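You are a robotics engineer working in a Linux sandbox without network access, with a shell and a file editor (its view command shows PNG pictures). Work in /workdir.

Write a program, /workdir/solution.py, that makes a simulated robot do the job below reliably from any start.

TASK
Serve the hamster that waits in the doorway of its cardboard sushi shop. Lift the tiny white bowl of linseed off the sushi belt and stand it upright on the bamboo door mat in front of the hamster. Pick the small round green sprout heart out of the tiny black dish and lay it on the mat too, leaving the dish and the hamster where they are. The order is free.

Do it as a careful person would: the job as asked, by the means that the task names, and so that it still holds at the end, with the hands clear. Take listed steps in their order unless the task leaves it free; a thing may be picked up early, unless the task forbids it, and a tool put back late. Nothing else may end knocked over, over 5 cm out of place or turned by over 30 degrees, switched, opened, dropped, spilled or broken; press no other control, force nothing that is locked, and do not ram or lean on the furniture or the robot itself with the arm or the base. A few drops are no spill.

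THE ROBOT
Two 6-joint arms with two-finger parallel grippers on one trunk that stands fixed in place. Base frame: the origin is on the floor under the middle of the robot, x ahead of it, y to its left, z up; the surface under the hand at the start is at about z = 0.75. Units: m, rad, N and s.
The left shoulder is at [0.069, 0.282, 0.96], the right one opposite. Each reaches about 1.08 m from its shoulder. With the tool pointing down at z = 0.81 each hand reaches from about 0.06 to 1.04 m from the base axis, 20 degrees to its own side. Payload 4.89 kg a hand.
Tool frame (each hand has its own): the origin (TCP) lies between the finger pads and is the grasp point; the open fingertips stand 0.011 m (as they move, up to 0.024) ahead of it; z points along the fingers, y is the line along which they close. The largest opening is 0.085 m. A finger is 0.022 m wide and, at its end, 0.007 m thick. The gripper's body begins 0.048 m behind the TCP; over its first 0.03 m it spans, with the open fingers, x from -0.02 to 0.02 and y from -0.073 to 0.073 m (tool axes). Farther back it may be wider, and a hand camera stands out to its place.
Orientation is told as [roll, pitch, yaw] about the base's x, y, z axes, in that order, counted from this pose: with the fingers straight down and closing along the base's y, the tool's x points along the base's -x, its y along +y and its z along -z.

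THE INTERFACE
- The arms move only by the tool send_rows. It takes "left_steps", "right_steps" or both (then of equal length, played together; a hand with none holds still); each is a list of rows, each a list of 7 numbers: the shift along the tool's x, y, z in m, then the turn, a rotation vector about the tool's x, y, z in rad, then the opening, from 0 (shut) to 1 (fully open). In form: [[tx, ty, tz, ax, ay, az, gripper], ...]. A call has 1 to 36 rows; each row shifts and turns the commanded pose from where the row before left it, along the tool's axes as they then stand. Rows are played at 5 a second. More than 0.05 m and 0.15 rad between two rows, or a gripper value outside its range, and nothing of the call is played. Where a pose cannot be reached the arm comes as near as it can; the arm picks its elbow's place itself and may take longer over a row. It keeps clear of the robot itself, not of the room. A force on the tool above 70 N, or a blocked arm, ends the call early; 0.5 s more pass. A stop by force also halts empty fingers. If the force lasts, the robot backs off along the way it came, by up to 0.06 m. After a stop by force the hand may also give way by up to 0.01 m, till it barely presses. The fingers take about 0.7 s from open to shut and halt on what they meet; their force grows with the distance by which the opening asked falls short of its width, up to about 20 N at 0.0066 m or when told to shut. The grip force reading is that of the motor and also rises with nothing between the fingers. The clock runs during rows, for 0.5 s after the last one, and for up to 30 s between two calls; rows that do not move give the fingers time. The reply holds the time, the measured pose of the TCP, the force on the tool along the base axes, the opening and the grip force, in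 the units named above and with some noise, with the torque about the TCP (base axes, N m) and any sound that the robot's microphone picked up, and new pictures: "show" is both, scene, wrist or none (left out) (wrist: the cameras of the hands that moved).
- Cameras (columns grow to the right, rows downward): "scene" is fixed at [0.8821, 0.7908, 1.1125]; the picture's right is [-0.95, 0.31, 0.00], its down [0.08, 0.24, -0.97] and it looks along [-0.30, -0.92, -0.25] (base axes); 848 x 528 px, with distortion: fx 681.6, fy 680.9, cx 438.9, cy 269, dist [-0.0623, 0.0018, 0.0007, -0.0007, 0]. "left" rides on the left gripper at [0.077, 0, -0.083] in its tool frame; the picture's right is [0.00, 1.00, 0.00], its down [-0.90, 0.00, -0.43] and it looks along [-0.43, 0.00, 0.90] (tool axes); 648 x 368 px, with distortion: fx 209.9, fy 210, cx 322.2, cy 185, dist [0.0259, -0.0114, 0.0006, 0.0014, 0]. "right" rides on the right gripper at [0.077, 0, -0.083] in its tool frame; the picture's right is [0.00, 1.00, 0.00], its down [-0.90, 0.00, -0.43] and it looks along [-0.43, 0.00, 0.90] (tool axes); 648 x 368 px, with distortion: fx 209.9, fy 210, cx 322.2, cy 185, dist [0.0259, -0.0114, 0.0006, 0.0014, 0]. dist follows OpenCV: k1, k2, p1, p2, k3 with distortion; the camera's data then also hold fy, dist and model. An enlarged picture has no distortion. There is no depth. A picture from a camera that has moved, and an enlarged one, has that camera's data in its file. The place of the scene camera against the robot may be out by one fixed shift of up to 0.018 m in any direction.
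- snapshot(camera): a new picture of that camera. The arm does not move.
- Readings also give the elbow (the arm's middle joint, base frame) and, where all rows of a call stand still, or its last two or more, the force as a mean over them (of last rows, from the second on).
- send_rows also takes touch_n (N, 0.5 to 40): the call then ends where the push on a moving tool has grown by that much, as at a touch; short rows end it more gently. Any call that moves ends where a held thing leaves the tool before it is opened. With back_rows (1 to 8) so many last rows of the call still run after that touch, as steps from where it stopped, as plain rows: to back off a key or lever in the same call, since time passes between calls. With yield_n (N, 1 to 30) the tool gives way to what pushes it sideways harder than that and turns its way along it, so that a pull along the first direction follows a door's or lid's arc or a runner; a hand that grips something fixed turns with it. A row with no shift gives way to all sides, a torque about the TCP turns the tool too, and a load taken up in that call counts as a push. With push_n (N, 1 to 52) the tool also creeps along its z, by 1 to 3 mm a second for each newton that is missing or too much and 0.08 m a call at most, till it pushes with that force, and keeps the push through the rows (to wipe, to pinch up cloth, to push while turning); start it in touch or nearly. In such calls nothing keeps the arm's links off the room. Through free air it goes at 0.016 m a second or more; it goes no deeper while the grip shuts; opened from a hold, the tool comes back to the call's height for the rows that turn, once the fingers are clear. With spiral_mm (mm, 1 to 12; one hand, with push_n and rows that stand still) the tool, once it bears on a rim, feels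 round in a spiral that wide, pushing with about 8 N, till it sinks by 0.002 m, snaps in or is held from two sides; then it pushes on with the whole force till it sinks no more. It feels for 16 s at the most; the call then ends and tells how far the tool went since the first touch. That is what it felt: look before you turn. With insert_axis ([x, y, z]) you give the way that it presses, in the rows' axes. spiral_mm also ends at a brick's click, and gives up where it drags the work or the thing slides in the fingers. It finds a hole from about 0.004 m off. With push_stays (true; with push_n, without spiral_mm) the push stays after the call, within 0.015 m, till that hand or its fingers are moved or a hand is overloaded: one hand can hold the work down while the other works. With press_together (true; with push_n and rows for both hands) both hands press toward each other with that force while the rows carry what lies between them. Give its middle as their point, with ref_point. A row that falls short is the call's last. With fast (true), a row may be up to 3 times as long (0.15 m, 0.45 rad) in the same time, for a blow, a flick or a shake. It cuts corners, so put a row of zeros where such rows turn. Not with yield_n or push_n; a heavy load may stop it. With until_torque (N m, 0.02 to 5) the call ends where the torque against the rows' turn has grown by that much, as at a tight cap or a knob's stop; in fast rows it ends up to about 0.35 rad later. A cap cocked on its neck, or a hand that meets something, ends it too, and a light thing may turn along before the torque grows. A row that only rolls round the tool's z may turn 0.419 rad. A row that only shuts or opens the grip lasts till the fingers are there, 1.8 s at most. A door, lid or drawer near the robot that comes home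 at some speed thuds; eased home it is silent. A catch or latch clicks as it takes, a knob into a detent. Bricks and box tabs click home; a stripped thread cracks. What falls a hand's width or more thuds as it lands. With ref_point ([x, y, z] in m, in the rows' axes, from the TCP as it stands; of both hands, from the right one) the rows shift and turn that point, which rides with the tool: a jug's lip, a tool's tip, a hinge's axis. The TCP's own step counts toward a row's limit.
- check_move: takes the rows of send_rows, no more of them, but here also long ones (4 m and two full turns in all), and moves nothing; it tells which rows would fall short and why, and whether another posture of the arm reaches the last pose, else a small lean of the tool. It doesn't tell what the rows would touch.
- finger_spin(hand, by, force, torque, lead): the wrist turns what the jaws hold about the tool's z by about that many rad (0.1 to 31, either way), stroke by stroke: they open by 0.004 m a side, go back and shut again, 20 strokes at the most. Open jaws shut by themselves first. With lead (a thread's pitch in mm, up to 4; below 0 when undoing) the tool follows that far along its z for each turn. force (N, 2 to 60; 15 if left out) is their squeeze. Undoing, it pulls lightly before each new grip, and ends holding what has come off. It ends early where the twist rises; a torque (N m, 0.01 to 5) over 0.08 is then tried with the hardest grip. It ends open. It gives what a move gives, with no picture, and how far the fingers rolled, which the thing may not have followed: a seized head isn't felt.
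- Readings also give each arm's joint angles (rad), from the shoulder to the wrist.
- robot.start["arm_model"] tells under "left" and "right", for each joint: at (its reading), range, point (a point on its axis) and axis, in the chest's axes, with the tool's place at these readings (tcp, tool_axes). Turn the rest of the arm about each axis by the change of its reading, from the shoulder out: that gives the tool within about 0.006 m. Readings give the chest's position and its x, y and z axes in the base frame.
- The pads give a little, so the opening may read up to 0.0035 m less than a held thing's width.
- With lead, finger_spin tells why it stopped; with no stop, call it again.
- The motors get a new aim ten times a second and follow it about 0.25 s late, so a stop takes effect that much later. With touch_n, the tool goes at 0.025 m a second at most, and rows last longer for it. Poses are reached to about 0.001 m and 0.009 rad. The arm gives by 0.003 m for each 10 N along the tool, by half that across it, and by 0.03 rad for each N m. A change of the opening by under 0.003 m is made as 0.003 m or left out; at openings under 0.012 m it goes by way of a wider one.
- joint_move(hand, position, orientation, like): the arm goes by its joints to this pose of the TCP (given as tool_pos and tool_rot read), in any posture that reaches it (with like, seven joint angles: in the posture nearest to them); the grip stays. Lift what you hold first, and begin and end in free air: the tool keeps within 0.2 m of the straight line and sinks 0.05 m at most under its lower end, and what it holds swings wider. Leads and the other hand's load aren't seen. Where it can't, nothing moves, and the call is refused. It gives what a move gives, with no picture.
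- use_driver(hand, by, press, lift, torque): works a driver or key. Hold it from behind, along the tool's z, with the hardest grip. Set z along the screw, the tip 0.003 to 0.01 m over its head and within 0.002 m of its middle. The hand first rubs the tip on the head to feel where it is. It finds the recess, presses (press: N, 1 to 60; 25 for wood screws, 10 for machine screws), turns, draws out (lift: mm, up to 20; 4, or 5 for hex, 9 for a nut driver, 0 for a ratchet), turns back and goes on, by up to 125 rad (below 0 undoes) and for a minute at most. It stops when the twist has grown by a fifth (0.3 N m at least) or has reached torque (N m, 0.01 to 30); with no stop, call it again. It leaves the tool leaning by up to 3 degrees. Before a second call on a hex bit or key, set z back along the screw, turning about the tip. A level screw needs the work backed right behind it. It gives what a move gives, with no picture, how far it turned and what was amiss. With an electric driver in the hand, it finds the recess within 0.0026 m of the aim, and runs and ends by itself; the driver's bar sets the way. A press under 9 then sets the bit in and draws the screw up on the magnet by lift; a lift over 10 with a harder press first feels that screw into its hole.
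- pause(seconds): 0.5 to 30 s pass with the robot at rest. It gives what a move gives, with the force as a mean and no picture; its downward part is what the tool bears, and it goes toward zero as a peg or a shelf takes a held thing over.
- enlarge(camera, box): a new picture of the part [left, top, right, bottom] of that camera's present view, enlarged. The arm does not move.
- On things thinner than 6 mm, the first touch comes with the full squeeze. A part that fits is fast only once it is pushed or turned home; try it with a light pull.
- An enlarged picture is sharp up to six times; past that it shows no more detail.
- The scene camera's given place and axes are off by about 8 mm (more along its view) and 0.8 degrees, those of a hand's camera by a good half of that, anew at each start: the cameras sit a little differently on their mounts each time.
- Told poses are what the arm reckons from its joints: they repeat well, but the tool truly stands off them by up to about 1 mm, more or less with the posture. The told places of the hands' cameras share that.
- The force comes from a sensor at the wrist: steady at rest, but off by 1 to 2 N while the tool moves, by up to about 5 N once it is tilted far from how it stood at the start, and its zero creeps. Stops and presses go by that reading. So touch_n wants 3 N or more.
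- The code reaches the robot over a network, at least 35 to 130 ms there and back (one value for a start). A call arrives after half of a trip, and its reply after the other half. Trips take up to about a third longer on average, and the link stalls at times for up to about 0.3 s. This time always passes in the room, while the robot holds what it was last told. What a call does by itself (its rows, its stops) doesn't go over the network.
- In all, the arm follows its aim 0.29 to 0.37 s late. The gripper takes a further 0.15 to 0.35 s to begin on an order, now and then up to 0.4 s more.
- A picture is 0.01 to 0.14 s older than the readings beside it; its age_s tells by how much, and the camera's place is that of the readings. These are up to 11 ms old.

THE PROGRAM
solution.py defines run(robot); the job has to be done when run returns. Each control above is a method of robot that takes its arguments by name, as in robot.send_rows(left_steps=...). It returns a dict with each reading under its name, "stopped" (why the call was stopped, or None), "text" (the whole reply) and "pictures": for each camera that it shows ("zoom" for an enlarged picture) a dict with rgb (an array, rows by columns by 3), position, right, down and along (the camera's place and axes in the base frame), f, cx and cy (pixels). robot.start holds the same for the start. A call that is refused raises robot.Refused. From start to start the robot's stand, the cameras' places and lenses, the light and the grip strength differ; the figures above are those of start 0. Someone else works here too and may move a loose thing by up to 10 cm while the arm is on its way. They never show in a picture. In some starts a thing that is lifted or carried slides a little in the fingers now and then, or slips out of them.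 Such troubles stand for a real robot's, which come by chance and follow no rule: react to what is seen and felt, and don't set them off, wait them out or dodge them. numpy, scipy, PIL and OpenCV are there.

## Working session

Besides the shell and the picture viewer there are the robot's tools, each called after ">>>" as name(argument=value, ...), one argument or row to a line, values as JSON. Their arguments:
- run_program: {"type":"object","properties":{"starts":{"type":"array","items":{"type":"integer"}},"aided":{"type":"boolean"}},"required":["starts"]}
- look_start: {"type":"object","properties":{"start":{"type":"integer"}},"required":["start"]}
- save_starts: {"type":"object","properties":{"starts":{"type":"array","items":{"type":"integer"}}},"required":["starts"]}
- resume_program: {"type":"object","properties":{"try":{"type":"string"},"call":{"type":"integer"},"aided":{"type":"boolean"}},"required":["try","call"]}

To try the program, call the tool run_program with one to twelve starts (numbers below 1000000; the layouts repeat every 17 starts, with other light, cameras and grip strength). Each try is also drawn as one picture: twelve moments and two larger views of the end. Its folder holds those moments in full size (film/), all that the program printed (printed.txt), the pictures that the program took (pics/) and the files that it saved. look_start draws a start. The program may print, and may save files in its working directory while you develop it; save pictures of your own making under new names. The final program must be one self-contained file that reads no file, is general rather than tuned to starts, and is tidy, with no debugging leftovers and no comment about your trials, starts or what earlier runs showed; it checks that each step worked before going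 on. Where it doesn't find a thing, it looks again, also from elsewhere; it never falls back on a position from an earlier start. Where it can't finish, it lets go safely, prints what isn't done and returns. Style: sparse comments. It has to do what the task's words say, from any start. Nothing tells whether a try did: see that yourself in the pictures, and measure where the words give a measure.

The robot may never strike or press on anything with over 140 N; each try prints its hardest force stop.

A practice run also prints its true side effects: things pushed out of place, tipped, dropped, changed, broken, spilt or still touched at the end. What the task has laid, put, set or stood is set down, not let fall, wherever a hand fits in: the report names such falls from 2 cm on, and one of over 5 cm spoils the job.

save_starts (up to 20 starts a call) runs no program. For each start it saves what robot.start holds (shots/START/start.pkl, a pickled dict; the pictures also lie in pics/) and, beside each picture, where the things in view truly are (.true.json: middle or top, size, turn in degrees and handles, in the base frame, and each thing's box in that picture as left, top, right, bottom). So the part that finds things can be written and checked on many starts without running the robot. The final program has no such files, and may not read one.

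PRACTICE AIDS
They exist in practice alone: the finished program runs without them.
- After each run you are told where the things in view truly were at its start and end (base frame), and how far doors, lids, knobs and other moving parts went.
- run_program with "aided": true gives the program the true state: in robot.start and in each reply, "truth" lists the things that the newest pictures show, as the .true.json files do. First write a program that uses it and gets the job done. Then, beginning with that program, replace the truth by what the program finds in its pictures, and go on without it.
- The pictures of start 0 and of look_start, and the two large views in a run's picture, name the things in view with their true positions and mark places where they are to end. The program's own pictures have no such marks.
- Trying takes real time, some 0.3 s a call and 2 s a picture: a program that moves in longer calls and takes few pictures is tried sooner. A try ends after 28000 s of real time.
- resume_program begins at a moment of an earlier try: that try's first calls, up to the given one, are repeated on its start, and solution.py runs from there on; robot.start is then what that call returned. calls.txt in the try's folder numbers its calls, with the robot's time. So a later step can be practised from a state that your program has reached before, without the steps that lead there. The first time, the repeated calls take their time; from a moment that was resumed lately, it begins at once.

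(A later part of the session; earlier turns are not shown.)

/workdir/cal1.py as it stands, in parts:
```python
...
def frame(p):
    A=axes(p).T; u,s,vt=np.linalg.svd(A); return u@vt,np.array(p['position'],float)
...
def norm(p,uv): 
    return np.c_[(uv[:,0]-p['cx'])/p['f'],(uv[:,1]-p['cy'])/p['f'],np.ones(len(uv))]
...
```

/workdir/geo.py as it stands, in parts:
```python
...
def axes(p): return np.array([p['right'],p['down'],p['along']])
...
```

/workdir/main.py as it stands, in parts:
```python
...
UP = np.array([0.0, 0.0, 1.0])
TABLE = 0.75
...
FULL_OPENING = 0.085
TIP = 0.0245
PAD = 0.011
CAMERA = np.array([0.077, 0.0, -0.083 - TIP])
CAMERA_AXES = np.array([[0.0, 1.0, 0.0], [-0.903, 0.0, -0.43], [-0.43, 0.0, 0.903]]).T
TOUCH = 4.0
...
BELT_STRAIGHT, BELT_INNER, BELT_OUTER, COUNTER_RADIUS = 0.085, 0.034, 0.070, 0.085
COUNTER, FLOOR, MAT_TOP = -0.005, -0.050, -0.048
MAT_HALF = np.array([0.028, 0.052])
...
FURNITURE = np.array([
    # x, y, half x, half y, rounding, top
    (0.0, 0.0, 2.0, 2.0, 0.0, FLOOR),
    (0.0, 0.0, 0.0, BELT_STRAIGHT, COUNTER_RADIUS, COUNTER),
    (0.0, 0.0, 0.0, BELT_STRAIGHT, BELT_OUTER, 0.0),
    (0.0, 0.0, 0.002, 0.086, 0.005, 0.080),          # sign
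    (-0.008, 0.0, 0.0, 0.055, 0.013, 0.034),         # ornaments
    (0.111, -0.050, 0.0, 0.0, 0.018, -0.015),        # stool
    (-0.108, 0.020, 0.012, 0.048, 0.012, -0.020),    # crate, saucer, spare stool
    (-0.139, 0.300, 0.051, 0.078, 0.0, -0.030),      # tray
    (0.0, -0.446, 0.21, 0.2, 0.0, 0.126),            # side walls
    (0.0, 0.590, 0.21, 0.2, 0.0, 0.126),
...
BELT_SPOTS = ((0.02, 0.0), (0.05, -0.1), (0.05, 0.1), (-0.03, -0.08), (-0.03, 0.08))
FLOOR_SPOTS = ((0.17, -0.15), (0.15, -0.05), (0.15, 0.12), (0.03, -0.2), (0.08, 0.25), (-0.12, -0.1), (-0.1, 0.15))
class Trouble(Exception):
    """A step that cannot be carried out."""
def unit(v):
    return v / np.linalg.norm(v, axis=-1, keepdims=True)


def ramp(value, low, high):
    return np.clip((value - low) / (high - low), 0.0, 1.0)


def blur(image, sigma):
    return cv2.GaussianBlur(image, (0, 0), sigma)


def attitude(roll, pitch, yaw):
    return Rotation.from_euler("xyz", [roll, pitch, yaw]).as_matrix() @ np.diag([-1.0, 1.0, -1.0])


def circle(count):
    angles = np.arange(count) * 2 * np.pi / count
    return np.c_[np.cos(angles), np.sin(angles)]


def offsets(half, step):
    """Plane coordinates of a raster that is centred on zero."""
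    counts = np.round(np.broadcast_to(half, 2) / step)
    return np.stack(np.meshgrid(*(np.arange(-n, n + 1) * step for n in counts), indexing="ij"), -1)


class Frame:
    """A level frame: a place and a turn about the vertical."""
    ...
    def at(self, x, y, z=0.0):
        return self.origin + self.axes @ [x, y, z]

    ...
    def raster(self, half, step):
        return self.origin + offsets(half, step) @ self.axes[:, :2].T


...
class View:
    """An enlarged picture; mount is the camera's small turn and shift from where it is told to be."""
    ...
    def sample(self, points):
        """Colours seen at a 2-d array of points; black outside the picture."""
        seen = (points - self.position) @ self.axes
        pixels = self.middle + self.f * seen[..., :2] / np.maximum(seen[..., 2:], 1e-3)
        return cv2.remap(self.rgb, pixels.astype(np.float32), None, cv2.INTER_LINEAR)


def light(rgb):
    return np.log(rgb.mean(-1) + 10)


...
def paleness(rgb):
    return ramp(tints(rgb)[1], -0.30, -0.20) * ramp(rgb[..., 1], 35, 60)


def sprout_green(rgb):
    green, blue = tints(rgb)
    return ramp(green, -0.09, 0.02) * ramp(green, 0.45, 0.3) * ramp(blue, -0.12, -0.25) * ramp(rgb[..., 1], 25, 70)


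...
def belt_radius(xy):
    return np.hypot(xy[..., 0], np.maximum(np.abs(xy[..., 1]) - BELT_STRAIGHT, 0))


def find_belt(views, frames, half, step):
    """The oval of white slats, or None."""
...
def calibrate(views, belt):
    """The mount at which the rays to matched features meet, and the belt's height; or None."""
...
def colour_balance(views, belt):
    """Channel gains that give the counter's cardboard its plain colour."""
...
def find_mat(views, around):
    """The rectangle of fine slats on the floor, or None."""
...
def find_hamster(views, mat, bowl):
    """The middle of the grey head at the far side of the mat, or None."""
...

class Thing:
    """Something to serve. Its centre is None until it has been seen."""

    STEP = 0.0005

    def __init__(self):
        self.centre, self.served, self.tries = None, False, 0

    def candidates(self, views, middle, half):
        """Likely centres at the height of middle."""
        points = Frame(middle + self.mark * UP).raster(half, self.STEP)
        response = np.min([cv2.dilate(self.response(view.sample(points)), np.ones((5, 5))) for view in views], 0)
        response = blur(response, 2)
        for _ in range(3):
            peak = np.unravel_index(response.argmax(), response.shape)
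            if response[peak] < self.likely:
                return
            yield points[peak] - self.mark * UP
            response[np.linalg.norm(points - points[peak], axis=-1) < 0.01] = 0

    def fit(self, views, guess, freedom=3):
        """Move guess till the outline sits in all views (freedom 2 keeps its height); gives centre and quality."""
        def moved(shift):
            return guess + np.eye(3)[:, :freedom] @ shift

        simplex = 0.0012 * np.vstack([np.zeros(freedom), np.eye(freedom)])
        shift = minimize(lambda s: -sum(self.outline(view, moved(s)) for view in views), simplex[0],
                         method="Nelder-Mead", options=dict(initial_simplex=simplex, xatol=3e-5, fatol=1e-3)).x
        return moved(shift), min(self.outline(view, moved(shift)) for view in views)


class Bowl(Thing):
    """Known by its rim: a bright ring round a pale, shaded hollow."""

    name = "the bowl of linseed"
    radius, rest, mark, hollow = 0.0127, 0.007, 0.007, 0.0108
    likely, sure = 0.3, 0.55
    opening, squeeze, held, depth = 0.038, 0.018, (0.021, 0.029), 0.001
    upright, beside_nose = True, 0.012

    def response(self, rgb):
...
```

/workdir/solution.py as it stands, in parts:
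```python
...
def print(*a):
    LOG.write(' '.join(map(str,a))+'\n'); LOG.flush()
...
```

```bash
cd /workdir; python - <<'E'
s=open('main.py').read()
a=s.index('class Thing:')
s=s[:a]+'''class Thing:
    """Something to serve. Its centre is None until it has been seen."""

    STEP = 0.0005

    def __init__(self):
        self.centre, self.served, self.tries, self.misses = None, False, 0, 0

    def candidates(self, views, middle, half):
        """Likely centres at the height of middle."""
        points = Frame(middle + self.mark * UP).raster(half, self.STEP)
        response = np.min([cv2.dilate(self.response(view.sample(points)), np.ones((5, 5))) for view in views], 0)
        response = blur(response, 2)
        for _ in range(3):
            peak = np.unravel_index(response.argmax(), response.shape)
            if response[peak] < self.likely:
                return
            yield points[peak] - self.mark * UP
            response[np.linalg.norm(points - points[peak], axis=-1) < 0.01] = 0

    def fit(self, views, guess, freedom=3):
        """Move guess till the shape sits in all views (freedom 2 keeps its height); gives centre and quality."""
        def moved(shift):
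            return guess + np.eye(3)[:, :freedom] @ shift

        simplex = 0.0012 * np.vstack([np.zeros(freedom), np.eye(freedom)])
        shift = minimize(lambda s: -sum(self.likeness(view, moved(s)) for view in views), simplex[0],
                         method="Nelder-Mead", options=dict(initial_simplex=simplex, xatol=3e-5, fatol=1e-3)).x
        return moved(shift), min(self.likeness(view, moved(shift)) for view in views)

    def stays(self, view):
        """Whether this picture shows it where it was measured."""
        centre, quality = self.fit([view], self.centre, freedom=2)
        return quality > 0.8 * self.sure and np.linalg.norm(centre - self.centre) < 0.004


class Bowl(Thing):
    """Known by its rim: a bright ring round a pale, shaded hollow."""

    name = "the bowl of linseed"
    radius, hollow, rest, mark = 0.0127, 0.0108, 0.007, 0.007
    likely, sure = 0.3, 0.55
    opening, squeeze, held, depth = 0.038, 0.018, (0.021, 0.029), 0.001
    upright, seat = True, (-0.012, 0.014)

    def response(self, rgb):
        xy = offsets(0.013, self.STEP)
        radius = np.linalg.norm(xy, axis=-1) + 1e-9
        ring = np.exp(-((radius - self.hollow) / 0.0005) ** 2)
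        slope = np.stack(np.gradient(blur(light(rgb), 0.8)), -1)
        slope /= np.linalg.norm(slope, axis=-1, keepdims=True) + 0.02
        rising = sum(cv2.filter2D(slope[..., k], -1, xy[..., k] / radius * ring / ring.sum()) for k in (0, 1))
        return rising * ramp(blur(paleness(rgb), 12), 0.3, 0.6)

    def likeness(self, view, centre):
        radii = np.add.outer([self.hollow, self.radius], [-0.0006, 0.0006]).reshape(4, 1, 1)
        values = light(view.sample(centre + self.mark * UP + radii * np.c_[circle(64), np.zeros(64)]))
        inner, outer = values[1] - values[0], np.abs(values[2] - values[3])
        return float(np.mean(0.75 * inner / (np.abs(inner) + 0.08) + 0.25 * outer / (outer + 0.08)))


class Sprout(Thing):
    """Known as a pale green ball with nothing green round it."""

    name = "the sprout heart"
    radius, rest, mark = 0.006, 0.006, 0.0
    likely, sure = 0.45, 0.6
    opening, squeeze, held, depth = 0.023, 0.006, (0.0085, 0.017), 0.0017
    upright, seat = False, (-0.016, -0.022)

    def __init__(self):
        super().__init__()
        self.patch = offsets(0.0125, self.STEP)
        radius = np.linalg.norm(self.patch, axis=-1)
        ball, round_about = ramp(radius, 0.0095, 0.004), np.abs(radius - 0.0115) < 0.001
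        self.weights = ball / ball.sum() - round_about / round_about.sum()

    def response(self, rgb):
        return cv2.filter2D(sprout_green(rgb), -1, self.weights)

    def likeness(self, view, centre):
        sight = unit(centre - view.position)
        across = unit(np.cross(sight, view.axes[:, 1]))
        rgb = view.sample(centre + self.patch @ [across, np.cross(sight, across)])
        return float(np.sum(sprout_green(rgb) * self.weights))


def dish_round(views, centre):
    """Whether a black dish shows round this point."""
    ring = centre - 0.0025 * UP + np.array([0.0095, 0.011])[:, None, None] * np.c_[circle(48), np.zeros(48)]
    return np.mean([view.sample(ring).max(-1) < 0.3 * np.median(view.rgb[..., 0]) for view in views]) > 0.5


# ---------------------------------------------------------------- keeping clear

def hand_outline(opening):
    """Points on the hand and its camera, in tool axes from the fingertips."""
    def box(xs, ys, zs):
        spans = (np.linspace(a, b, int(np.ceil(abs(b - a) / 0.012)) + 1) for a, b in (xs, ys, zs))
        return list(itertools.product(*spans))

    points = box((0.062, 0.095), (-0.014, 0.014), (-0.1, -0.1)) + box((-0.056, -0.04), (-0.018, 0.018), (-0.1, -0.1))
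    for back, half_x, thick in ((0.0, PAD, 0.007), (0.008, PAD, 0.013), (0.02, PAD, 0.016), (0.03, 0.018, 0.038)):
        for side in (-1, 1):
            points += box((-half_x, half_x), (side * opening / 2, side * (opening / 2 + thick)), (-back, -back))
    knuckles = max(0.065, opening / 2 + 0.038)
    points += box((-0.02, 0.02), (-knuckles, knuckles), (-0.07, -0.07))
    points += [(x, y, -0.1) for x in (-0.02, 0.02) for y in (-knuckles, knuckles)]
    for back, radius in ((0.09, 0.04), (0.13, 0.045), (0.17, 0.05), (0.21, 0.05)):
        points += [(x, y, -back) for x, y in radius * circle(16)]
    return np.array(points)


class Shop:
    """What stands in the way, as flat-topped blocks round the belt."""

    def __init__(self, frame):
        self.frame, self.loose = frame, {}

    def put(self, name, centre, top, radius, half=(0.0, 0.0)):
        self.loose[name] = (*self.frame.local(centre)[:2], *half, radius, top - self.frame.origin[2])

    def height(self, points, margin=0.0, blocks=None):
        """The highest top within margin of each point."""
        local = self.frame.local(points)
        tops = np.full(local.shape[:-1], FLOOR)
        for x, y, half_x, half_y, rounding, top in [*FURNITURE, *self.loose.values()] if blocks is None else blocks:
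            gap = np.hypot(np.maximum(np.abs(local[..., 0] - x) - half_x, 0),
                           np.maximum(np.abs(local[..., 1] - y) - half_y, 0))
            tops = np.where(gap <= rounding + margin, np.maximum(tops, top), tops)
        return tops + self.frame.origin[2]

    def lowest(self, tips, turns, opening, margin):
        """How low the fingertips can go at these places before some part of the hand meets something."""
        reach = hand_outline(opening) @ np.swapaxes(turns, -1, -2)
        return np.max(self.height(np.asarray(tips)[..., None, :] + reach, margin) - reach[..., 2], -1)

    def room(self, tip, turn, opening):
        """Roughly the free room beside the hand at this pose; 0 if it does not fit."""
        return next((margin for margin in (0.012, 0.008, 0.005, 0.003, 0.001)
                     if self.lowest(tip, turn, opening, margin) < tip[2] + 0.001), 0.0)


# ---------------------------------------------------------------- moving

def turn_between(start, end, shares):
    swing = Rotation.from_matrix(start.T @ end).as_rotvec()
    return start @ Rotation.from_rotvec(np.outer(shares, swing)).as_matrix()


class Hand:
    """One hand, steered by the point between its fingertips."""

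    def __init__(self, robot, side):
        self.robot, self.side, self.reply = robot, side, robot.start
        self.opening = min(self.width, FULL_OPENING)
        self.tip, self.turn = self.measured()

    @property
    def width(self):
        return self.reply[self.side + "_grip_width"]

    def measured(self):
        turn = attitude(*self.reply[self.side + "_tool_rot"])
        return np.array(self.reply[self.side + "_tool_pos"]) + TIP * turn[:, 2], turn

    def rows(self, tips, turns):
        turns = np.array([self.turn, *turns])
        places = np.array([self.tip, *tips]) - TIP * turns[:, :, 2]
        shifts = np.einsum("nji,nj->ni", turns[:-1], np.diff(places, axis=0))
        swings = Rotation.from_matrix(np.swapaxes(turns[:-1], 1, 2) @ turns[1:]).as_rotvec()
        return np.c_[shifts, swings, np.full(len(shifts), self.opening / FULL_OPENING)].tolist()

    def reaches(self, tips, turns):
        picks = np.unique(np.linspace(0, len(tips) - 1, 12).round().astype(int))
        rows = self.rows(np.array(tips)[picks], np.array(turns)[picks])
        return "every row is in reach" in self.robot.check_move(**{self.side + "_steps": rows})["text"]

    def follow(self, tips, turns, **options):
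        """Run through the poses; tells whether the hand got to the last one."""
        rows = self.rows(tips, turns)
        for first in range(0, len(rows), 36):
            self.reply = self.robot.send_rows(**{self.side + "_steps": rows[first:first + 36]}, show="none", **options)
            if self.reply["stopped"]:
                break
        tip, turn = self.measured()
        arrived = not self.reply["stopped"] and np.linalg.norm(tip - tips[-1]) < 0.004
        self.tip, self.turn = (tips[-1], turns[-1]) if arrived else (tip, turn)
        return arrived

    def move(self, tip, turn=None, step=0.035, **options):
        turn = self.turn if turn is None else turn
        angle = Rotation.from_matrix(self.turn.T @ turn).magnitude()
        count = int(np.ceil(max(np.linalg.norm(tip - self.tip) / step, angle / 0.12, 1)))
        shares = np.arange(1, count + 1) / count
        return self.follow(self.tip + np.outer(shares, tip - self.tip), turn_between(self.turn, turn, shares), **options)

    def grip(self, opening):
        self.opening = opening
        self.move(self.tip)

    def settle(self):
        self.reply = self.robot.pause(seconds=0.5)

    def picture(self, target, zoom):
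        """An enlarged picture with target as near its middle as can be."""
        self.settle()
        whole = self.robot.start["pictures"][self.side]
        size = np.array(whole["rgb"].shape[1::-1])
        seen = (self.turn.T @ (target - self.tip) - CAMERA) @ CAMERA_AXES
        pixel = np.array([whole["cx"], whole["cy"]]) + whole["f"] * seen[:2] / seen[2]
        corner = np.clip(pixel - size / zoom / 2, 0, size - size / zoom)
        box = np.r_[corner, corner + size / zoom].astype(int).tolist()
        return self.robot.enlarge(camera=self.side, box=box)["pictures"]["zoom"]


def route(shop, hand, tip, turn, via, margin, carrying):
    """Poses by way of via, high enough to clear everything, and what they cost. A load is kept low."""
    corners = np.array([hand.tip, *via, tip])
    along = np.r_[0, np.cumsum(np.linalg.norm(np.diff(corners[:, :2], axis=0), axis=1) + 1e-6)]
    angle = Rotation.from_matrix(hand.turn.T @ turn).magnitude()
    shares = np.linspace(0, 1, int(max(along[-1] / 0.008, angle / 0.08)) + 2)
    tips = np.array([np.interp(shares * along[-1], along, corners[:, k]) for k in range(3)]).T
    turns = turn_between(hand.turn, turn, shares)
    needed = shop.lowest(tips, turns, max(hand.opening, hand.width), margin) + 0.018
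    if carrying:
        needed = np.maximum(needed, shop.height(tips, 0.022) + 0.022)
    else:
        needed = np.maximum(needed, np.interp(shares, (0, 1), (hand.tip[2], tip[2])))
    apart = np.abs(shares - shares[:, None]) * along[-1]
    tips[:, 2] = np.max(needed - 0.7 * np.maximum(apart - 0.012, 0), 1)
    tips, turns = np.array([hand.tip, *tips, tip]), np.array([hand.turn, *turns, turn])
    lengths = np.linalg.norm(np.diff(tips, axis=0), axis=1)
    above = tips[1:, 2] - shop.height(tips[1:])
    return tips, turns, np.sum(lengths * (1 + 25 * carrying * above))


def travel(shop, hand, tip, turn, carrying=False):
    """Take the cheapest clear route that is in reach; tells whether the hand got there."""
    width = max(hand.opening, hand.width)
    margin = max(min(shop.room(hand.tip, hand.turn, width), shop.room(tip, turn, width)), 0.003)
    routes = [route(shop, hand, tip, turn, [], margin, carrying)]
    if routes[0][2] > 1.3 * np.linalg.norm(tip - hand.tip) + 0.03:
        ring = np.c_[circle(8), np.zeros(8)] @ shop.frame.axes.T
        middle = (hand.tip + tip) / 2
        routes += [route(shop, hand, tip, turn, [via], margin, carrying)
                   for via in (*(middle + 0.07 * ring), *(middle + 0.16 * ring), *(hand.tip + 0.16 * ring))]
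    for tips, turns, _ in sorted(routes, key=lambda r: r[2])[:6]:
        if hand.reaches(tips, turns):
            low = tips[1:, 2] < shop.frame.origin[2] + 0.13
            steps = np.where(low, 0.012 if carrying else 0.018, 0.035)
            angles = Rotation.from_matrix(np.swapaxes(turns[:-1], 1, 2) @ turns[1:]).magnitude()
            effort = np.maximum(np.linalg.norm(np.diff(tips, axis=0), axis=1) / steps, angles / 0.11)
            effort = np.r_[0, np.cumsum(effort + 1e-6)]
            marks = np.linspace(0, effort[-1], int(effort[-1]) + 2)[1:]
            shares = np.interp(marks, effort, np.r_[0, np.linspace(0, 1, len(tips) - 2), 1])
            return hand.follow(np.array([np.interp(marks, effort, tips[:, k]) for k in range(3)]).T,
                               turn_between(hand.turn, turn, shares))
    return False


# ---------------------------------------------------------------- the job

class Job:
    def __init__(self, robot):
        self.robot, self.hand = robot, Hand(robot, "left")
        self.bowl, self.sprout = self.things = Bowl(), Sprout()
        self.mount, self.balance = np.zeros(6), 1.0
        self.shop = self.mat = self.hamster = self.holding = None

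    def serve(self):
        self.park_right_hand()
        self.find_shop()
        self.check_mat()
        while True:
            thing = next((t for t in self.things if not t.served and t.tries < 6), None)
            if thing is None:
                return
            thing.tries += 1
            if not self.search(thing):
                thing.tries += 2
            elif thing.served or self.pick(thing) and self.place(thing):
                self.check_mat()

    def park_right_hand(self):
        right = Hand(self.robot, "right")
        if not right.move(np.array([0.45, -0.3, TABLE + 0.31])):
            raise Trouble("the right hand could not be moved out of the way")

    # ---- looking

    def view(self, target, zoom):
        return View(self.hand.picture(target, zoom), self.mount, self.balance)

    def find_shop(self):
        """Find the belt from high up, then calibrate the camera on it."""
        for x, y in ((0.70, 0.20), (0.76, 0.0), (0.76, 0.42), (0.56, 0.1), (0.56, 0.4)):
            self.hand.move(np.array([x, y, TABLE + 0.3]), attitude(0, 0, 0))
            middle = np.array([x + 0.03, y, TABLE + 0.055])
            frames = [Frame(middle + rise * UP, yaw) for rise in (-0.015, 0, 0.015) for yaw in np.linspace(-0.6, 0.6, 13)]
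            belt = find_belt([self.view(middle, 1.4)], frames, (0.27, 0.38), 0.003)
            if belt is not None and self.survey_belt(belt):
                return
        raise Trouble("the sushi belt was not found")

    def survey_belt(self, belt):
        pictures = []
        for x, y, roll, pitch, yaw in ((0.0, 0.0, 0, 0.15, 0), (0.0, 0.0, 0, -0.25, 0.6), (0.0, 0.05, 0.3, 0.15, 0.9),
                                       (0.0, 0.05, -0.3, 0.15, 0), (0.0, 0.0, 0, -0.25, -0.6),
                                       (0.03, -0.03, 0, 0.15, -0.9), (0.05, -0.08, 0, 0.05, -0.3)):
            for lean in (0.0, 0.15, 0.3):
                target, turn = belt.at(x, y), attitude(roll, pitch - lean, belt.yaw + yaw)
                tip = target - 0.155 * turn[:, 2]
                if self.hand.reaches([tip], [turn]) and self.hand.move(tip, turn):
                    pictures.append(self.hand.picture(target, 2))
                    break
        found = calibrate([View(p) for p in pictures], belt) if len(pictures) >= 5 else None
        if found is None:
            return False
        mount, height = found
        views = [View(p, mount) for p in pictures]
        frames = [Frame([*belt.origin[:2], height], belt.yaw + turn) for turn in np.linspace(-0.12, 0.12, 25)]
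        belt = find_belt(views, frames, (0.13, 0.215), 0.001)
        if belt is None:
            return False
        self.mount, self.balance, self.shop = mount, colour_balance(views, belt), Shop(belt)
        return True

    def stereo(self, target, zoom, backs=(0.15,), turns=None):
        """Two views of target from side by side, with the fingertips one of backs short of it; or None."""
        if turns is None:
            turns = [attitude(0, pitch, self.shop.frame.yaw) for pitch in (0.05, -0.1, -0.25, -0.4, -0.55)]
        for turn, back, shifts in itertools.product(turns, backs, ((-0.04, 0.04), (0.0, 0.08), (-0.08, 0.0))):
            tips = sorted((target - back * turn[:, 2] + shift * turn[:, 1] for shift in shifts),
                          key=lambda tip: np.linalg.norm(tip - self.hand.tip))
            if any(self.shop.lowest(tip, turn, self.hand.opening, 0.012) > tip[2] - 0.018 for tip in tips):
                continue
            if not self.hand.reaches(tips, [turn, turn]):
                continue
            views = []
            while len(views) < 2 and travel(self.shop, self.hand, tips[len(views)], turn, self.holding is not None):
                views.append(self.view(target, zoom))
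            if len(views) == 2:
                return views
            if self.hand.reply.get("stopped"):
                return None
        return None

    def sight(self, thing, views, middle, half):
        """Look for the thing resting within half of middle, and note where it is."""
        belt, found = self.shop.frame, []
        for level in (-0.002, FLOOR + 0.001):
            for guess in thing.candidates(views, np.r_[middle[:2], belt.origin[2] + level + thing.rest], half):
                centre, quality = thing.fit(views, guess)
                in_dish = thing is self.sprout and dish_round(views, centre)
                resting = self.ground(centre) + thing.rest + 0.002 * in_dish
                if quality > thing.sure and abs(centre[2] - resting) < 0.005:
                    found.append((quality + in_dish, np.r_[centre[:2], resting], in_dish))
        if not found:
            return False
        _, thing.centre, in_dish = max(found, key=lambda f: f[0])
        self.shop.put(thing.name, thing.centre, thing.centre[2] + thing.rest, thing.radius)
        if in_dish:
            self.shop.put("dish", thing.centre, thing.centre[2] - 0.0025, 0.014)
        thing.served = self.on_mat(thing.centre)
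        return True

    def ground(self, point):
        """The height of the floor, mat, counter or belt at this point."""
        if self.mat is not None and (np.abs(self.mat.local(point)[:2]) < MAT_HALF).all():
            return self.mat.origin[2]
        radius = belt_radius(self.shop.frame.local(point))
        if radius < BELT_INNER - 0.004:
            return self.shop.frame.origin[2] + COUNTER
        return float(self.shop.height(point, 0.002, FURNITURE))

    def on_mat(self, point):
        """Whether the point lies over the part of the mat that is in front of the hamster."""
        x, y, z = self.mat.local(point)
        return bool(-0.022 < x < -0.004 and abs(y) < 0.041 and z < 0.012)

    def search(self, thing):
        """Look where it was last seen, then all over the shop."""
        belt = self.shop.frame
        spots = [belt.at(x, y) for x, y in BELT_SPOTS] + [belt.at(x, y, FLOOR) for x, y in FLOOR_SPOTS]
        if thing.centre is not None:
            spots = [thing.centre] + sorted(spots, key=lambda spot: np.linalg.norm(spot - thing.centre))
        self.shop.loose.pop(thing.name, None)
        for spot in spots:
            views = self.stereo(spot, 2, (0.15, 0.19))
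            if views and self.sight(thing, views, spot, (0.14, 0.21)):
                return True
        return False

    def check_mat(self):
        """Find the mat and the hamster, and see what is on the mat."""
        belt = self.shop.frame
        spots = [belt.at(x, y, MAT_TOP) for x, y in FLOOR_SPOTS]
        for spot in ([] if self.mat is None else [self.mat.origin]) + spots:
            views = self.stereo(spot, 3, (0.17, 0.2))
            mat = views and find_mat(views, Frame(spot, belt.yaw))
            if mat:
                break
        else:
            raise Trouble("the door mat was not found")
        if self.mat is None or np.linalg.norm(mat.origin - self.mat.origin) > 0.005 or abs(mat.yaw - self.mat.yaw) > 0.1:
            self.mat = mat
        for thing in self.things:
            if thing.served:
                thing.served = False
                self.sight(thing, views, mat.origin, (0.08, 0.12))
        hamster = find_hamster(views, self.mat, self.bowl.centre)
        if hamster is not None:
            self.hamster = hamster
            self.shop.put("hamster", hamster + 0.026 * belt.axes[:, 0], belt.origin[2] + FLOOR + 0.046, 0.024, (0.02, 0.0))

    # ---- handling

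    def best_pose(self, poses, opening):
        """Of (cost, tip, turn), the cheapest that has room and is in reach, as (tip, turn); or None."""
        rated = []
        for cost, tip, turn in poses:
            room = self.shop.room(tip, turn, opening)
            if room:
                rated.append((cost + 60 * max(0.008 - room, 0), tip, turn))
        for _, tip, turn in sorted(rated, key=lambda r: r[0])[:25]:
            if self.hand.reaches([tip + 0.03 * UP, tip], [turn, turn]):
                return tip, turn
        return None

    def seat_pose(self, thing, pitches, offset):
        """A pose that has the thing, held at offset from the fingertips, on the mat near the hamster's nose."""
        nose = 0.0 if self.hamster is None else self.mat.local(self.hamster)[1]
        wish = np.clip(nose + thing.seat[1], -0.03, 0.03)
        poses = []
        for pitch, yaw, y in itertools.product(pitches, (-0.25, 0.0, -0.5, -0.8, 0.3),
                                               wish + 0.006 * np.arange(-10, 11)):
            if abs(y) < 0.036:
                turn = attitude(0, pitch, self.shop.frame.yaw + yaw)
                tip = self.mat.at(thing.seat[0], y, thing.rest) - turn @ offset
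                tip[2] = max(tip[2], self.mat.origin[2] + PAD * abs(turn[2, 0]))
                poses.append((abs(pitch) + 0.3 * abs(yaw + 0.25) + 12 * abs(y - wish), tip, turn))
        return self.best_pose(poses, thing.opening)

    def grasp_tip(self, thing, turn):
        """Where the fingertips take the thing, with their lower corners off the ground."""
        tip = thing.centre + (thing.depth + 0.0007 * min(thing.misses, 3)) * turn[:, 2]
        lean = -turn[2, 0]
        short = self.ground(thing.centre) + 0.0015 - (tip[2] - PAD * lean)
        return tip - turn[:, 0] * short / lean if short > 0 and lean > 0.2 else tip

    def grasp_pose(self, thing):
        """The bowl must be taken at a lean with which it can also be set down."""
        leans = (-0.33, -0.42, -0.5, -0.58)
        for pitches in [[p] for p in leans] if thing.upright else [(-0.05, -0.15, -0.25, *leans)]:
            if thing.upright and not self.seat_pose(thing, pitches, np.zeros(3)):
                continue
            poses = []
            for pitch, yaw in itertools.product(pitches, np.linspace(-1.75, 1.75, 15)):
                turn = attitude(0, pitch, self.shop.frame.yaw + yaw)
                poses.append((2 * abs(pitch) + 0.25 * abs(yaw + 0.1), self.grasp_tip(thing, turn), turn))
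            pose = self.best_pose(poses, thing.opening)
            if pose:
                return pose
        return None

    def holds(self, thing):
        return thing.held[0] < self.hand.width < thing.held[1]

    def pick(self, thing):
        hand = self.hand
        for _ in range(3):
            self.shop.loose.pop(thing.name, None)
            planned, pose = thing.centre, self.grasp_pose(thing)
            if pose is None:
                return False
            turn = pose[1]
            self.shop.put(thing.name, planned, planned[2] + thing.rest, thing.radius)
            hand.opening = thing.opening
            views = self.stereo(planned, 3.5, (0.07, 0.1, 0.13, 0.17), [turn])
            if views and not self.sight(thing, views, planned, 0.06):
                return False
            if np.linalg.norm(thing.centre - planned) < 0.005:
                break
        else:
            return False
        tip = self.grasp_tip(thing, turn)
        if not travel(self.shop, hand, tip + 0.032 * UP, turn) or not thing.stays(self.view(thing.centre, 5)):
            return False
        if hand.move(tip + 0.008 * UP, step=0.005, touch_n=TOUCH):
            hand.move(tip, step=0.002, touch_n=TOUCH)
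        if hand.tip[2] < tip[2] + 0.003:
            hand.grip(thing.squeeze)
            hand.settle()
            thing.offset = turn.T @ (thing.centre - hand.measured()[0])
            if self.holds(thing):
                self.holding = thing
                self.shop.loose.pop(thing.name, None)
                hand.move(hand.tip + 0.016 * UP, step=0.004)
                if self.holds(thing):
                    return True
            thing.misses += 1
        self.release(thing)
        return False

    def place(self, thing):
        hand = self.hand
        other = self.sprout if thing is self.bowl else self.bowl
        pitches = [np.arcsin(hand.turn[2, 0])] if thing.upright else (-0.33, -0.42, -0.5, -0.58)
        for _ in range(3):
            pose = self.seat_pose(thing, pitches, thing.offset)
            if pose is None:
                break
            tip, turn = pose
            if travel(self.shop, hand, tip + 0.022 * UP, turn, carrying=True) and self.holds(thing):
                if not other.served or other.stays(self.view(other.centre, 4)):
                    self.lower(tip)
                    if hand.tip[2] < tip[2] + 0.009:
                        thing.centre, thing.served = hand.tip + turn @ thing.offset, True
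                        self.release(thing)
                        return True
            if self.holds(thing):
                self.check_mat()
            if not self.holds(thing):
                break
        self.let_go()
        return False

    def lower(self, tip):
        """Go down to tip and a little farther, till what is held touches."""
        if self.hand.move(tip + 0.006 * UP, step=0.004, touch_n=TOUCH):
            self.hand.move(tip - 0.0015 * UP, step=0.0012, touch_n=TOUCH)

    def release(self, thing):
        """Open the fingers and draw them up, clear of the thing."""
        self.holding = None
        self.hand.grip(thing.opening)
        self.hand.move(self.hand.tip + 0.025 * UP, step=0.006)
        self.shop.put(thing.name, thing.centre, thing.centre[2] + thing.rest, thing.radius)

    def let_go(self):
        """Set down whatever is still held on what lies under the hand."""
        thing, hand = self.holding, self.hand
        if thing is not None:
            below = hand.tip + hand.turn @ thing.offset
            thing.centre = np.r_[below[:2], self.ground(below) + thing.rest]
            if self.holds(thing):
                self.lower(thing.centre - hand.turn @ thing.offset)
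            self.release(thing)

    def withdraw(self):
        self.let_go()
        if self.shop is not None and self.hand.tip[2] < self.shop.frame.origin[2] + 0.08:
            travel(self.shop, self.hand, self.shop.frame.at(0.0, 0.0, 0.2), attitude(0, -0.1, self.shop.frame.yaw))


def run(robot):
    job = Job(robot)
    for step in (job.serve, job.withdraw):
        try:
            step()
        except (Trouble, robot.Refused) as trouble:
            print(f"Stopped: {trouble}")
    for thing in job.things:
        print(f"Done: {thing.name} is on the mat." if thing.served else f"Not done: {thing.name} is not on the mat.")
'''
s=s.replace("(0.0, 0.0, 0.002, 0.086, 0.005, 0.080),          # sign","(0.001, -0.002, 0.002, 0.086, 0.005, 0.080),     # sign")
s=s.replace("(0.111, -0.050, 0.0, 0.0, 0.018, -0.015),","(0.112, -0.053, 0.0, 0.0, 0.018, -0.015),")
s=s.replace("(0.0, -0.446, 0.21, 0.2, 0.0, 0.126),","(0.0, -0.449, 0.21, 0.2, 0.0, 0.126),")
open('main.py','w').write(s)
E
cat > dev.py <<'E'


# ---------------------------------------------------------------- dev hook
import pickle as _pk, time as _tm, traceback as _tb
_LOG = open('log.txt', 'w'); _K = {}; _PICS = []; _T = [0.0]
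np.set_printoptions(precision=1, suppress=True, linewidth=200)
def _log(*a):
    _LOG.write(f'{_T[0]:6.1f} ' + ' '.join(map(str, a)) + '\n'); _LOG.flush()
_NAMES = ('mini bowl', 'sprout heart', 'black mini dish', 'bamboo door mat', 'hamster figure')
def _note(rep):
    if 'time_s' in rep: _T[0] = rep['time_s']
    for t in rep.get('truth', []):
        if t['name'] in _NAMES and 'centre' in t:
            c = np.array(t['centre'])
            if t['name'] in _K and np.linalg.norm(_K[t['name']] - c) > 0.0025 and not (_J and _J[0].holding is not None and _TN[type(_J[0].holding).__name__] == t['name']):
                _log('   TRUTH', t['name'], c * 1e3, 'moved', (c - _K[t['name']]) * 1e3, 'tilt', t.get('tilt'))
            _K[t['name']] = c; _K[t['name'] + '_t'] = t
_TN = {'Bowl': 'mini bowl', 'Sprout': 'sprout heart'}; _J = []
class _Spy:
    def __init__(s, r): s.r = r; s.start = r.start; s.Refused = r.Refused; _note(r.start)
    def __getattr__(s, n):
        def call(**k):
            rep = getattr(s.r, n)(**k); _note(rep)
            if n == 'enlarge': _PICS.append((_T[0], rep['pictures']['zoom'], dict(_K)))
            if n == 'check_move' and 'every row is in reach' not in rep['text']: _log('   short')
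            if n == 'send_rows':
                snd = [v for kk, v in rep.items() if ('sound' in kk or 'hear' in kk) and v]
                h = _J[0].holding if _J else None
                if rep['stopped'] or snd or 'touch_n' in k or h is not None:
                    _log('   rows', len(k.get('left_steps', [])), 'touch' if 'touch_n' in k else '', np.array(rep['left_tool_pos']) * 1e3, 'F', rep['left_wrist_force'], 'w', rep['left_grip_width'], rep['left_gripper_force'], (rep['stopped'] or '')[:110], snd or '')
            return rep
        return call
def _wrap(owner, name, show):
    f = getattr(owner, name) if not isinstance(owner, dict) else owner[name]
    def g(*a, **k):
        t = _tm.process_time(); r = f(*a, **k); x = show(r, *a, **k)
        if x is not None: _log(name, x, f'cpu{_tm.process_time() - t:.1f}')
        return r
    if isinstance(owner, dict): owner[name] = g
    else: setattr(owner, name, g)
def _err(th):
    n = _TN[type(th).__name__]
    return f'{th.centre * 1e3} err {(th.centre - _K[n]) * 1e3 if n in _K else ""}' if th.centre is not None else ''
def _pose(r): return None if r is None else (r[0] * 1e3, np.round(Rotation.from_matrix(r[1] @ np.diag([-1, 1, -1])).as_euler('xyz'), 2).tolist())
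_G = globals()
_wrap(_G, 'best_match', lambda r, *a: f'{r[0]:.2f} {r[1].origin * 1e3} {r[1].yaw:.3f}')
_wrap(_G, 'calibrate', lambda r, v, b: f'{len(v)} {None if r is None else (r[0] * 1e3, round(r[1] * 1e3, 1))}')
_wrap(_G, 'find_hamster', lambda r, *a: f'{None if r is None else r * 1e3}')
_wrap(_G, 'travel', lambda r, s, h, t, R, carrying=False: f'{r} {_pose((t, R))}' if (not r or carrying) else None)
def _fit(r, th, v, g, freedom=3):
    n = _TN[type(th).__name__]
    return f'   {n} {freedom} q{r[1]:.2f} {r[0] * 1e3} err {(r[0] - _K[n]) * 1e3 if n in _K else ""}' if r[1] > 0.7 * th.sure or freedom == 2 else None
_wrap(Thing, 'fit', _fit)
_wrap(Job, 'sight', lambda r, j, th, *a: f'{th.name} {r} {_err(th)} served {th.served} dish {"dish" in j.shop.loose}')
_wrap(Job, 'grasp_pose', lambda r, j, th: f'{_pose(r)}')
_wrap(Job, 'seat_pose', lambda r, j, th, *a: f'{_pose(r)}')
_wrap(Job, 'pick', lambda r, j, th: f'{th.name} {r} offset {getattr(th, "offset", np.zeros(3)) * 1e3}')
_wrap(Job, 'place', lambda r, j, th: f'{th.name} {r} {_err(th)}')
_init = Job.__init__
def _i(s, r): _init(s, r); _J.append(s)
Job.__init__ = _i
_run = run
def run(robot):
    try: _run(_Spy(robot))
    except Exception: _log(_tb.format_exc()); print('CRASH')
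    j = _J[0]
    _pk.dump(dict(pics=_PICS, mount=j.mount, balance=j.balance, belt=j.shop and (j.shop.frame.origin, j.shop.frame.yaw), mat=j.mat and (j.mat.origin, j.mat.yaw)), open('pics.pkl', 'wb'))
    _log('END', [(t.served, t.tries) for t in j.things], {n: (_K[n] * 1e3, _K[n + '_t'].get('tilt')) for n in _NAMES if n in _K})
E
echo 'cat main.py dev.py > solution.py' > build.sh; sh build.sh; python -c "import solution"; rm -f log.txt
```

```text
(no output)
```

>>> run_program(
  starts=[0],
  aided=true,
)

```text
start 0: the program ran to its end; ended at 139 s after 155 calls; force stops 0; side effects: none; picture: runs/009_start0/film.png
truly, at the start (base frame, m): mini bowl middle [0.739, 0.288, 0.813], turned -90.0 degrees; bamboo door mat top [0.92, -0.016, 0.758], turned -90.0 degrees; sprout heart middle [0.808, 0.009, 0.809], turned -90.0 degrees; direction lever middle [0.604, -0.24, 0.814], turned to -24.0 degrees (shut -24.0, open 24.0); speed dial middle [0.612, -0.187, 0.802], turned to 0.0 degrees (shut -120.0, open 120.0); belt switch middle [0.612, -0.132, 0.798], turned to -11.0 degrees (shut -11.0, open 11.0); lantern switch middle [0.612, -0.28, 0.798], turned to -11.0 degrees (shut -11.0, open 11.0); lap reset button middle [0.664, -0.266, 0.814], slid to -0.0 (shut 0.0, open 0.002); carrot cube middle [0.584, 0.397, 0.765], turned -93.0 degrees; dusting brush middle [0.78, -0.198, 0.831], turned -91.0 degrees; carrot cube middle [0.612, 0.39, 0.765], turned -109.0 degrees; mini sushi roll middle [0.582, 0.432, 0.765], turned -69.0 degrees; mini sushi roll middle [0.612, 0.419, 0.765], turned -114.0 degrees; water dish middle [0.6, -0.37, 0.765], turned -90.0 degrees; broccoli floret middle [0.637, 0.395, 0.766], turned -98.0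 degrees; dried chicken shred middle [0.697, 0.216, 0.809], turned -42.0 degrees
truly, at the end (base frame, m): mini bowl middle [0.921, 0.009, 0.765], turned -87.0 degrees; bamboo door mat top [0.92, -0.016, 0.758], turned -90.0 degrees; sprout heart middle [0.921, -0.033, 0.764], turned -118.0 degrees; bamboo blind middle [0.962, -0.011, 0.845], turned to -0.0 degrees (shut 0.0, open 185.0); red mini plate middle [0.796, 0.055, 0.808], turned -84.0 degrees; black mini dish middle [0.808, 0.01, 0.804], turned -90.0 degrees; cardboard mini stool middle [0.862, 0.098, 0.773], turned -65.0 degrees; mini gourd ornament middle [0.745, 0.09, 0.819], turned -90.0 degrees; mini pagoda ornament middle [0.744, 0.119, 0.82], turned -95.0 degrees; hamster figure middle [0.984, -0.001, 0.779], turned -90.0 degrees; mini bonsai ornament middle [0.748, 0.147, 0.818], turned -96.0 degrees; bamboo door mat middle [0.936, -0.016, 0.757], turned -90.0 degrees; mini cask ornament middle [0.745, 0.176, 0.815], turned -102.0 degrees; red mini plate middle [0.697, 0.071, 0.808], turned -82.0 degrees; mini teapot ornament middle [0.744, 0.206, 0.818], turned -112.0 degrees; white mini plate middle [0.698, 0.135, 0.808], turned -90.0 degrees
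truly, parts that move: direction lever turns from -24 (shut) to 24 (open) degrees: -24 at the start, -24 to -24 on the way, -24 at the end; speed dial turns from -120 (shut) to 120 (open) degrees: 0 at the start, 0 to 0 on the way, 0 at the end; belt switch turns from -11 (shut) to 11 (open) degrees: -11 at the start, -11 to -11 on the way, -11 at the end; lantern switch turns from -11 (shut) to 11 (open) degrees: -11 at the start, -11 to -11 on the way, -11 at the end; lap reset button slides from 0 (shut) to 2 (open) mm: -0 at the start, -0 to -0 on the way, -0 at the end; bamboo blind turns from 0 (shut) to 185 (open) degrees: -0 at the start, -0 to -0 on the way, -0 at the end
Done: the bowl of linseed is on the mat.
Done: the sprout heart is on the mat.
```

```bash
cd /workdir; cut -c1-190 runs/009_start0/log.txt
```

```text
   5.2 best_match 0.73 [751. 143. 805.] 0.000 cpu0.1
  30.9 calibrate 7 (array([-4.8, -4.6, 10.2,  6.6, -1.7, -7.5]), np.float64(806.0)) cpu0.9
  30.9 best_match 0.68 [749.9 153.  806. ] 0.010 cpu1.2
  30.9    short
  30.9    short
  30.9    short
  30.9    short
  30.9    short
  30.9    short
  30.9    short
  30.9    short
  40.1 best_match 0.81 [933.1 -15.2 758. ] 0.010 cpu0.3
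  40.1 best_match 0.81 [933.1 -15.2 758. ] 0.010 cpu0.1
  40.1 find_hamster [964.   -5.9 786. ] cpu0.0
  46.8 fit    mini bowl 3 q0.80 [738.2 288.7 813.6] err [-0.8  0.7  0.6] cpu0.0
  46.8 sight the bowl of linseed True [738.2 288.7 813. ] err [-0.8  0.7  0. ] served False dish False cpu0.4
  46.8 seat_pose (array([920.9,   7.7, 765. ]), [-0.0, -0.33, -0.24]) cpu0.1
  46.8 grasp_pose (array([738.6, 288.6, 812.1]), [-0.0, -0.33, -0.24]) cpu0.2
  54.6 fit    mini bowl 3 q0.75 [738.1 289.1 813. ] err [-0.9  1.1  0. ] cpu0.0
  54.6 fit    mini bowl 3 q0.39 [704.4 232.1 767.1] err [-34.6 -55.9 -45.9] cpu0.0
  54.6 sight the bowl of linseed True [738.1 289.1 813. ] err [-0.9  1.1  0. ] served False dish False cpu0.1
  57.6 fit    mini bowl 2 q0.75 [738.2 289.1 813. ] err [-0.8  1.1  0. ] cpu0.0
  59.5    rows 5 touch [731.1 291.7 843.6] F [-0.6, -1.1, -0.4] w 0.0376 0.0  
  61.3    rows 5 touch [731.  291.7 835.2] F [0.4, -0.7, -0.8] w 0.0376 0.1  
  66.4    rows 5  [730.9 291.7 851.3] F [-0.4, -1.0, -0.9] w 0.0244 19.5  
  66.4 pick the bowl of linseed True offset [ 0.2 -1.  -0.8] cpu0.3
  66.4 seat_pose (array([921.5,   8.5, 764.3]), [0.0, -0.33, -0.24]) cpu0.1
  74.8    rows 36  [905.6 106.6 809.8] F [0.5, -0.6, -0.3] w 0.0244 19.8  
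  77.4    rows 9  [912.7  10.6 809.5] F [0.7, -0.2, -0.8] w 0.0244 19.5  
  77.4 travel True (array([921.5,   8.5, 786.3]), [0.0, -0.33, -0.24]) cpu0.1
  79.1    rows 5 touch [913.1  10.8 794.2] F [0.6, -0.9, -0.7] w 0.0244 19.8  
  81.3    rows 7 touch [913.1  11.1 787.2] F [0.4, -0.5, 1.2] w 0.0244 18.7  
  84.4 place the bowl of linseed True [920.9   7.7 763.5] err [-0.1 -0.3 -1.5] cpu0.2
  84.4    short
  84.4    short
  84.4    short
  84.4    short
  84.4    short
  84.4    short
  84.4    short
  92.5 best_match 0.76 [934.1 -15.2 758. ] 0.010 cpu0.3
  92.5 best_match 0.77 [934.1 -15.2 758. ] -0.015 cpu0.1
  92.5 fit    mini bowl 3 q0.74 [920.3   9.7 765.7] err [-0.7  1.7  0.7] cpu0.0
  92.5 sight the bowl of linseed True [920.3   9.7 765. ] err [-0.7  1.7  0. ] served True dish False cpu0.1
  92.5 find_hamster [964.   -4.9 786. ] cpu0.0
  99.1 fit    sprout heart 3 q0.76 [807.9   8.2 804.6] err [-0.1 -0.8 -4.4] cpu0.0
  99.1 sight the sprout heart True [807.9   8.2 809. ] err [-0.1 -0.8  0. ] served False dish True cpu0.2
  99.1 grasp_pose (array([808. ,   8.2, 807.3]), [-0.0, -0.05, 0.01]) cpu0.3
 106.6 fit    sprout heart 3 q0.76 [807.1  10.9 807.9] err [-0.9  1.9 -1.1] cpu0.0
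 106.6 sight the sprout heart True [807.1  10.9 809. ] err [-0.9  1.9  0. ] served False dish True cpu0.1
 109.4 fit    sprout heart 2 q0.71 [806.3  11.7 809. ] err [-1.7  2.7  0. ] cpu0.0
 111.3    rows 5 touch [805.4  11.7 840.6] F [-0.9, -0.4, -0.2] w 0.0236 0.0  
 113.1    rows 5 touch [805.7  11.7 831.7] F [-0.4, 0.4, 0.7] w 0.0236 0.1  
 114.8    TRUTH sprout heart [808.  12. 809.] moved [0. 3. 0.] tilt 1
 117.7    rows 5  [805.3  11.7 847.8] F [0.3, -0.3, -1.0] w 0.0112 11.9  
 117.7 pick the sprout heart True offset [-0.3 -0.8 -1.7] cpu0.4
 117.7 seat_pose (array([917.9, -32.8, 762.4]), [-0.0, -0.33, -0.49]) cpu0.6
 121.8    rows 12  [911.  -28.4 808. ] F [-0.2, -0.3, -0.7] w 0.0112 12.9  
 121.8 travel True (array([917.9, -32.8, 784.4]), [-0.0, -0.33, -0.49]) cpu0.1
 122.9 fit    mini bowl 2 q0.81 [921.    9.3 765. ] err [0.  1.3 0. ] cpu0.0
 124.8    rows 5 touch [910.6 -28.4 792.7] F [-0.2, -0.7, -0.3] w 0.0112 13.1  
 127.0    rows 7 touch [911.  -28.2 786.2] F [-0.2, -0.2, 1.6] w 0.0112 12.4  
 128.3    TRUTH sprout heart [921. -33. 764.] moved [ 3.  0. -1.] tilt 0
 130.1 place the sprout heart True [917.3 -33.3 762.5] err [-3.7 -0.3 -1.5] cpu0.7
 130.1    short
 130.1    short
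 130.1    short
 130.1    short
 130.1    short
 130.1    short
 130.1    short
 138.8 best_match 0.76 [933.6 -15.2 758. ] 0.010 cpu0.3
 138.8 best_match 0.76 [933.6 -15.2 758. ] -0.015 cpu0.1
 138.8 fit    mini bowl 3 q0.75 [920.    9.9 766.4] err [-1.   0.9  1.4] cpu0.0
 138.8 sight the bowl of linseed True [920.    9.9 765. ] err [-1.   0.9  0. ] served True dish True cpu0.1
 138.8 fit    sprout heart 3 q0.65 [921.7 -31.7 762.5] err [ 0.7  1.3 -1.5] cpu0.0
 138.8 sight the sprout heart True [921.7 -31.7 764. ] err [0.7 1.3 0. ] served True dish True cpu0.1
 138.8 find_hamster [965.   -4.9 786. ] cpu0.0
 138.8 END [(True, 1), (True, 1)] {'mini bowl': (array([921.,   9., 765.]), 0), 'sprout heart': (array([921., -33., 764.]), 0), 'black mini dish': (array([808.,  10., 804.]), 0), 'bamboo doo
```

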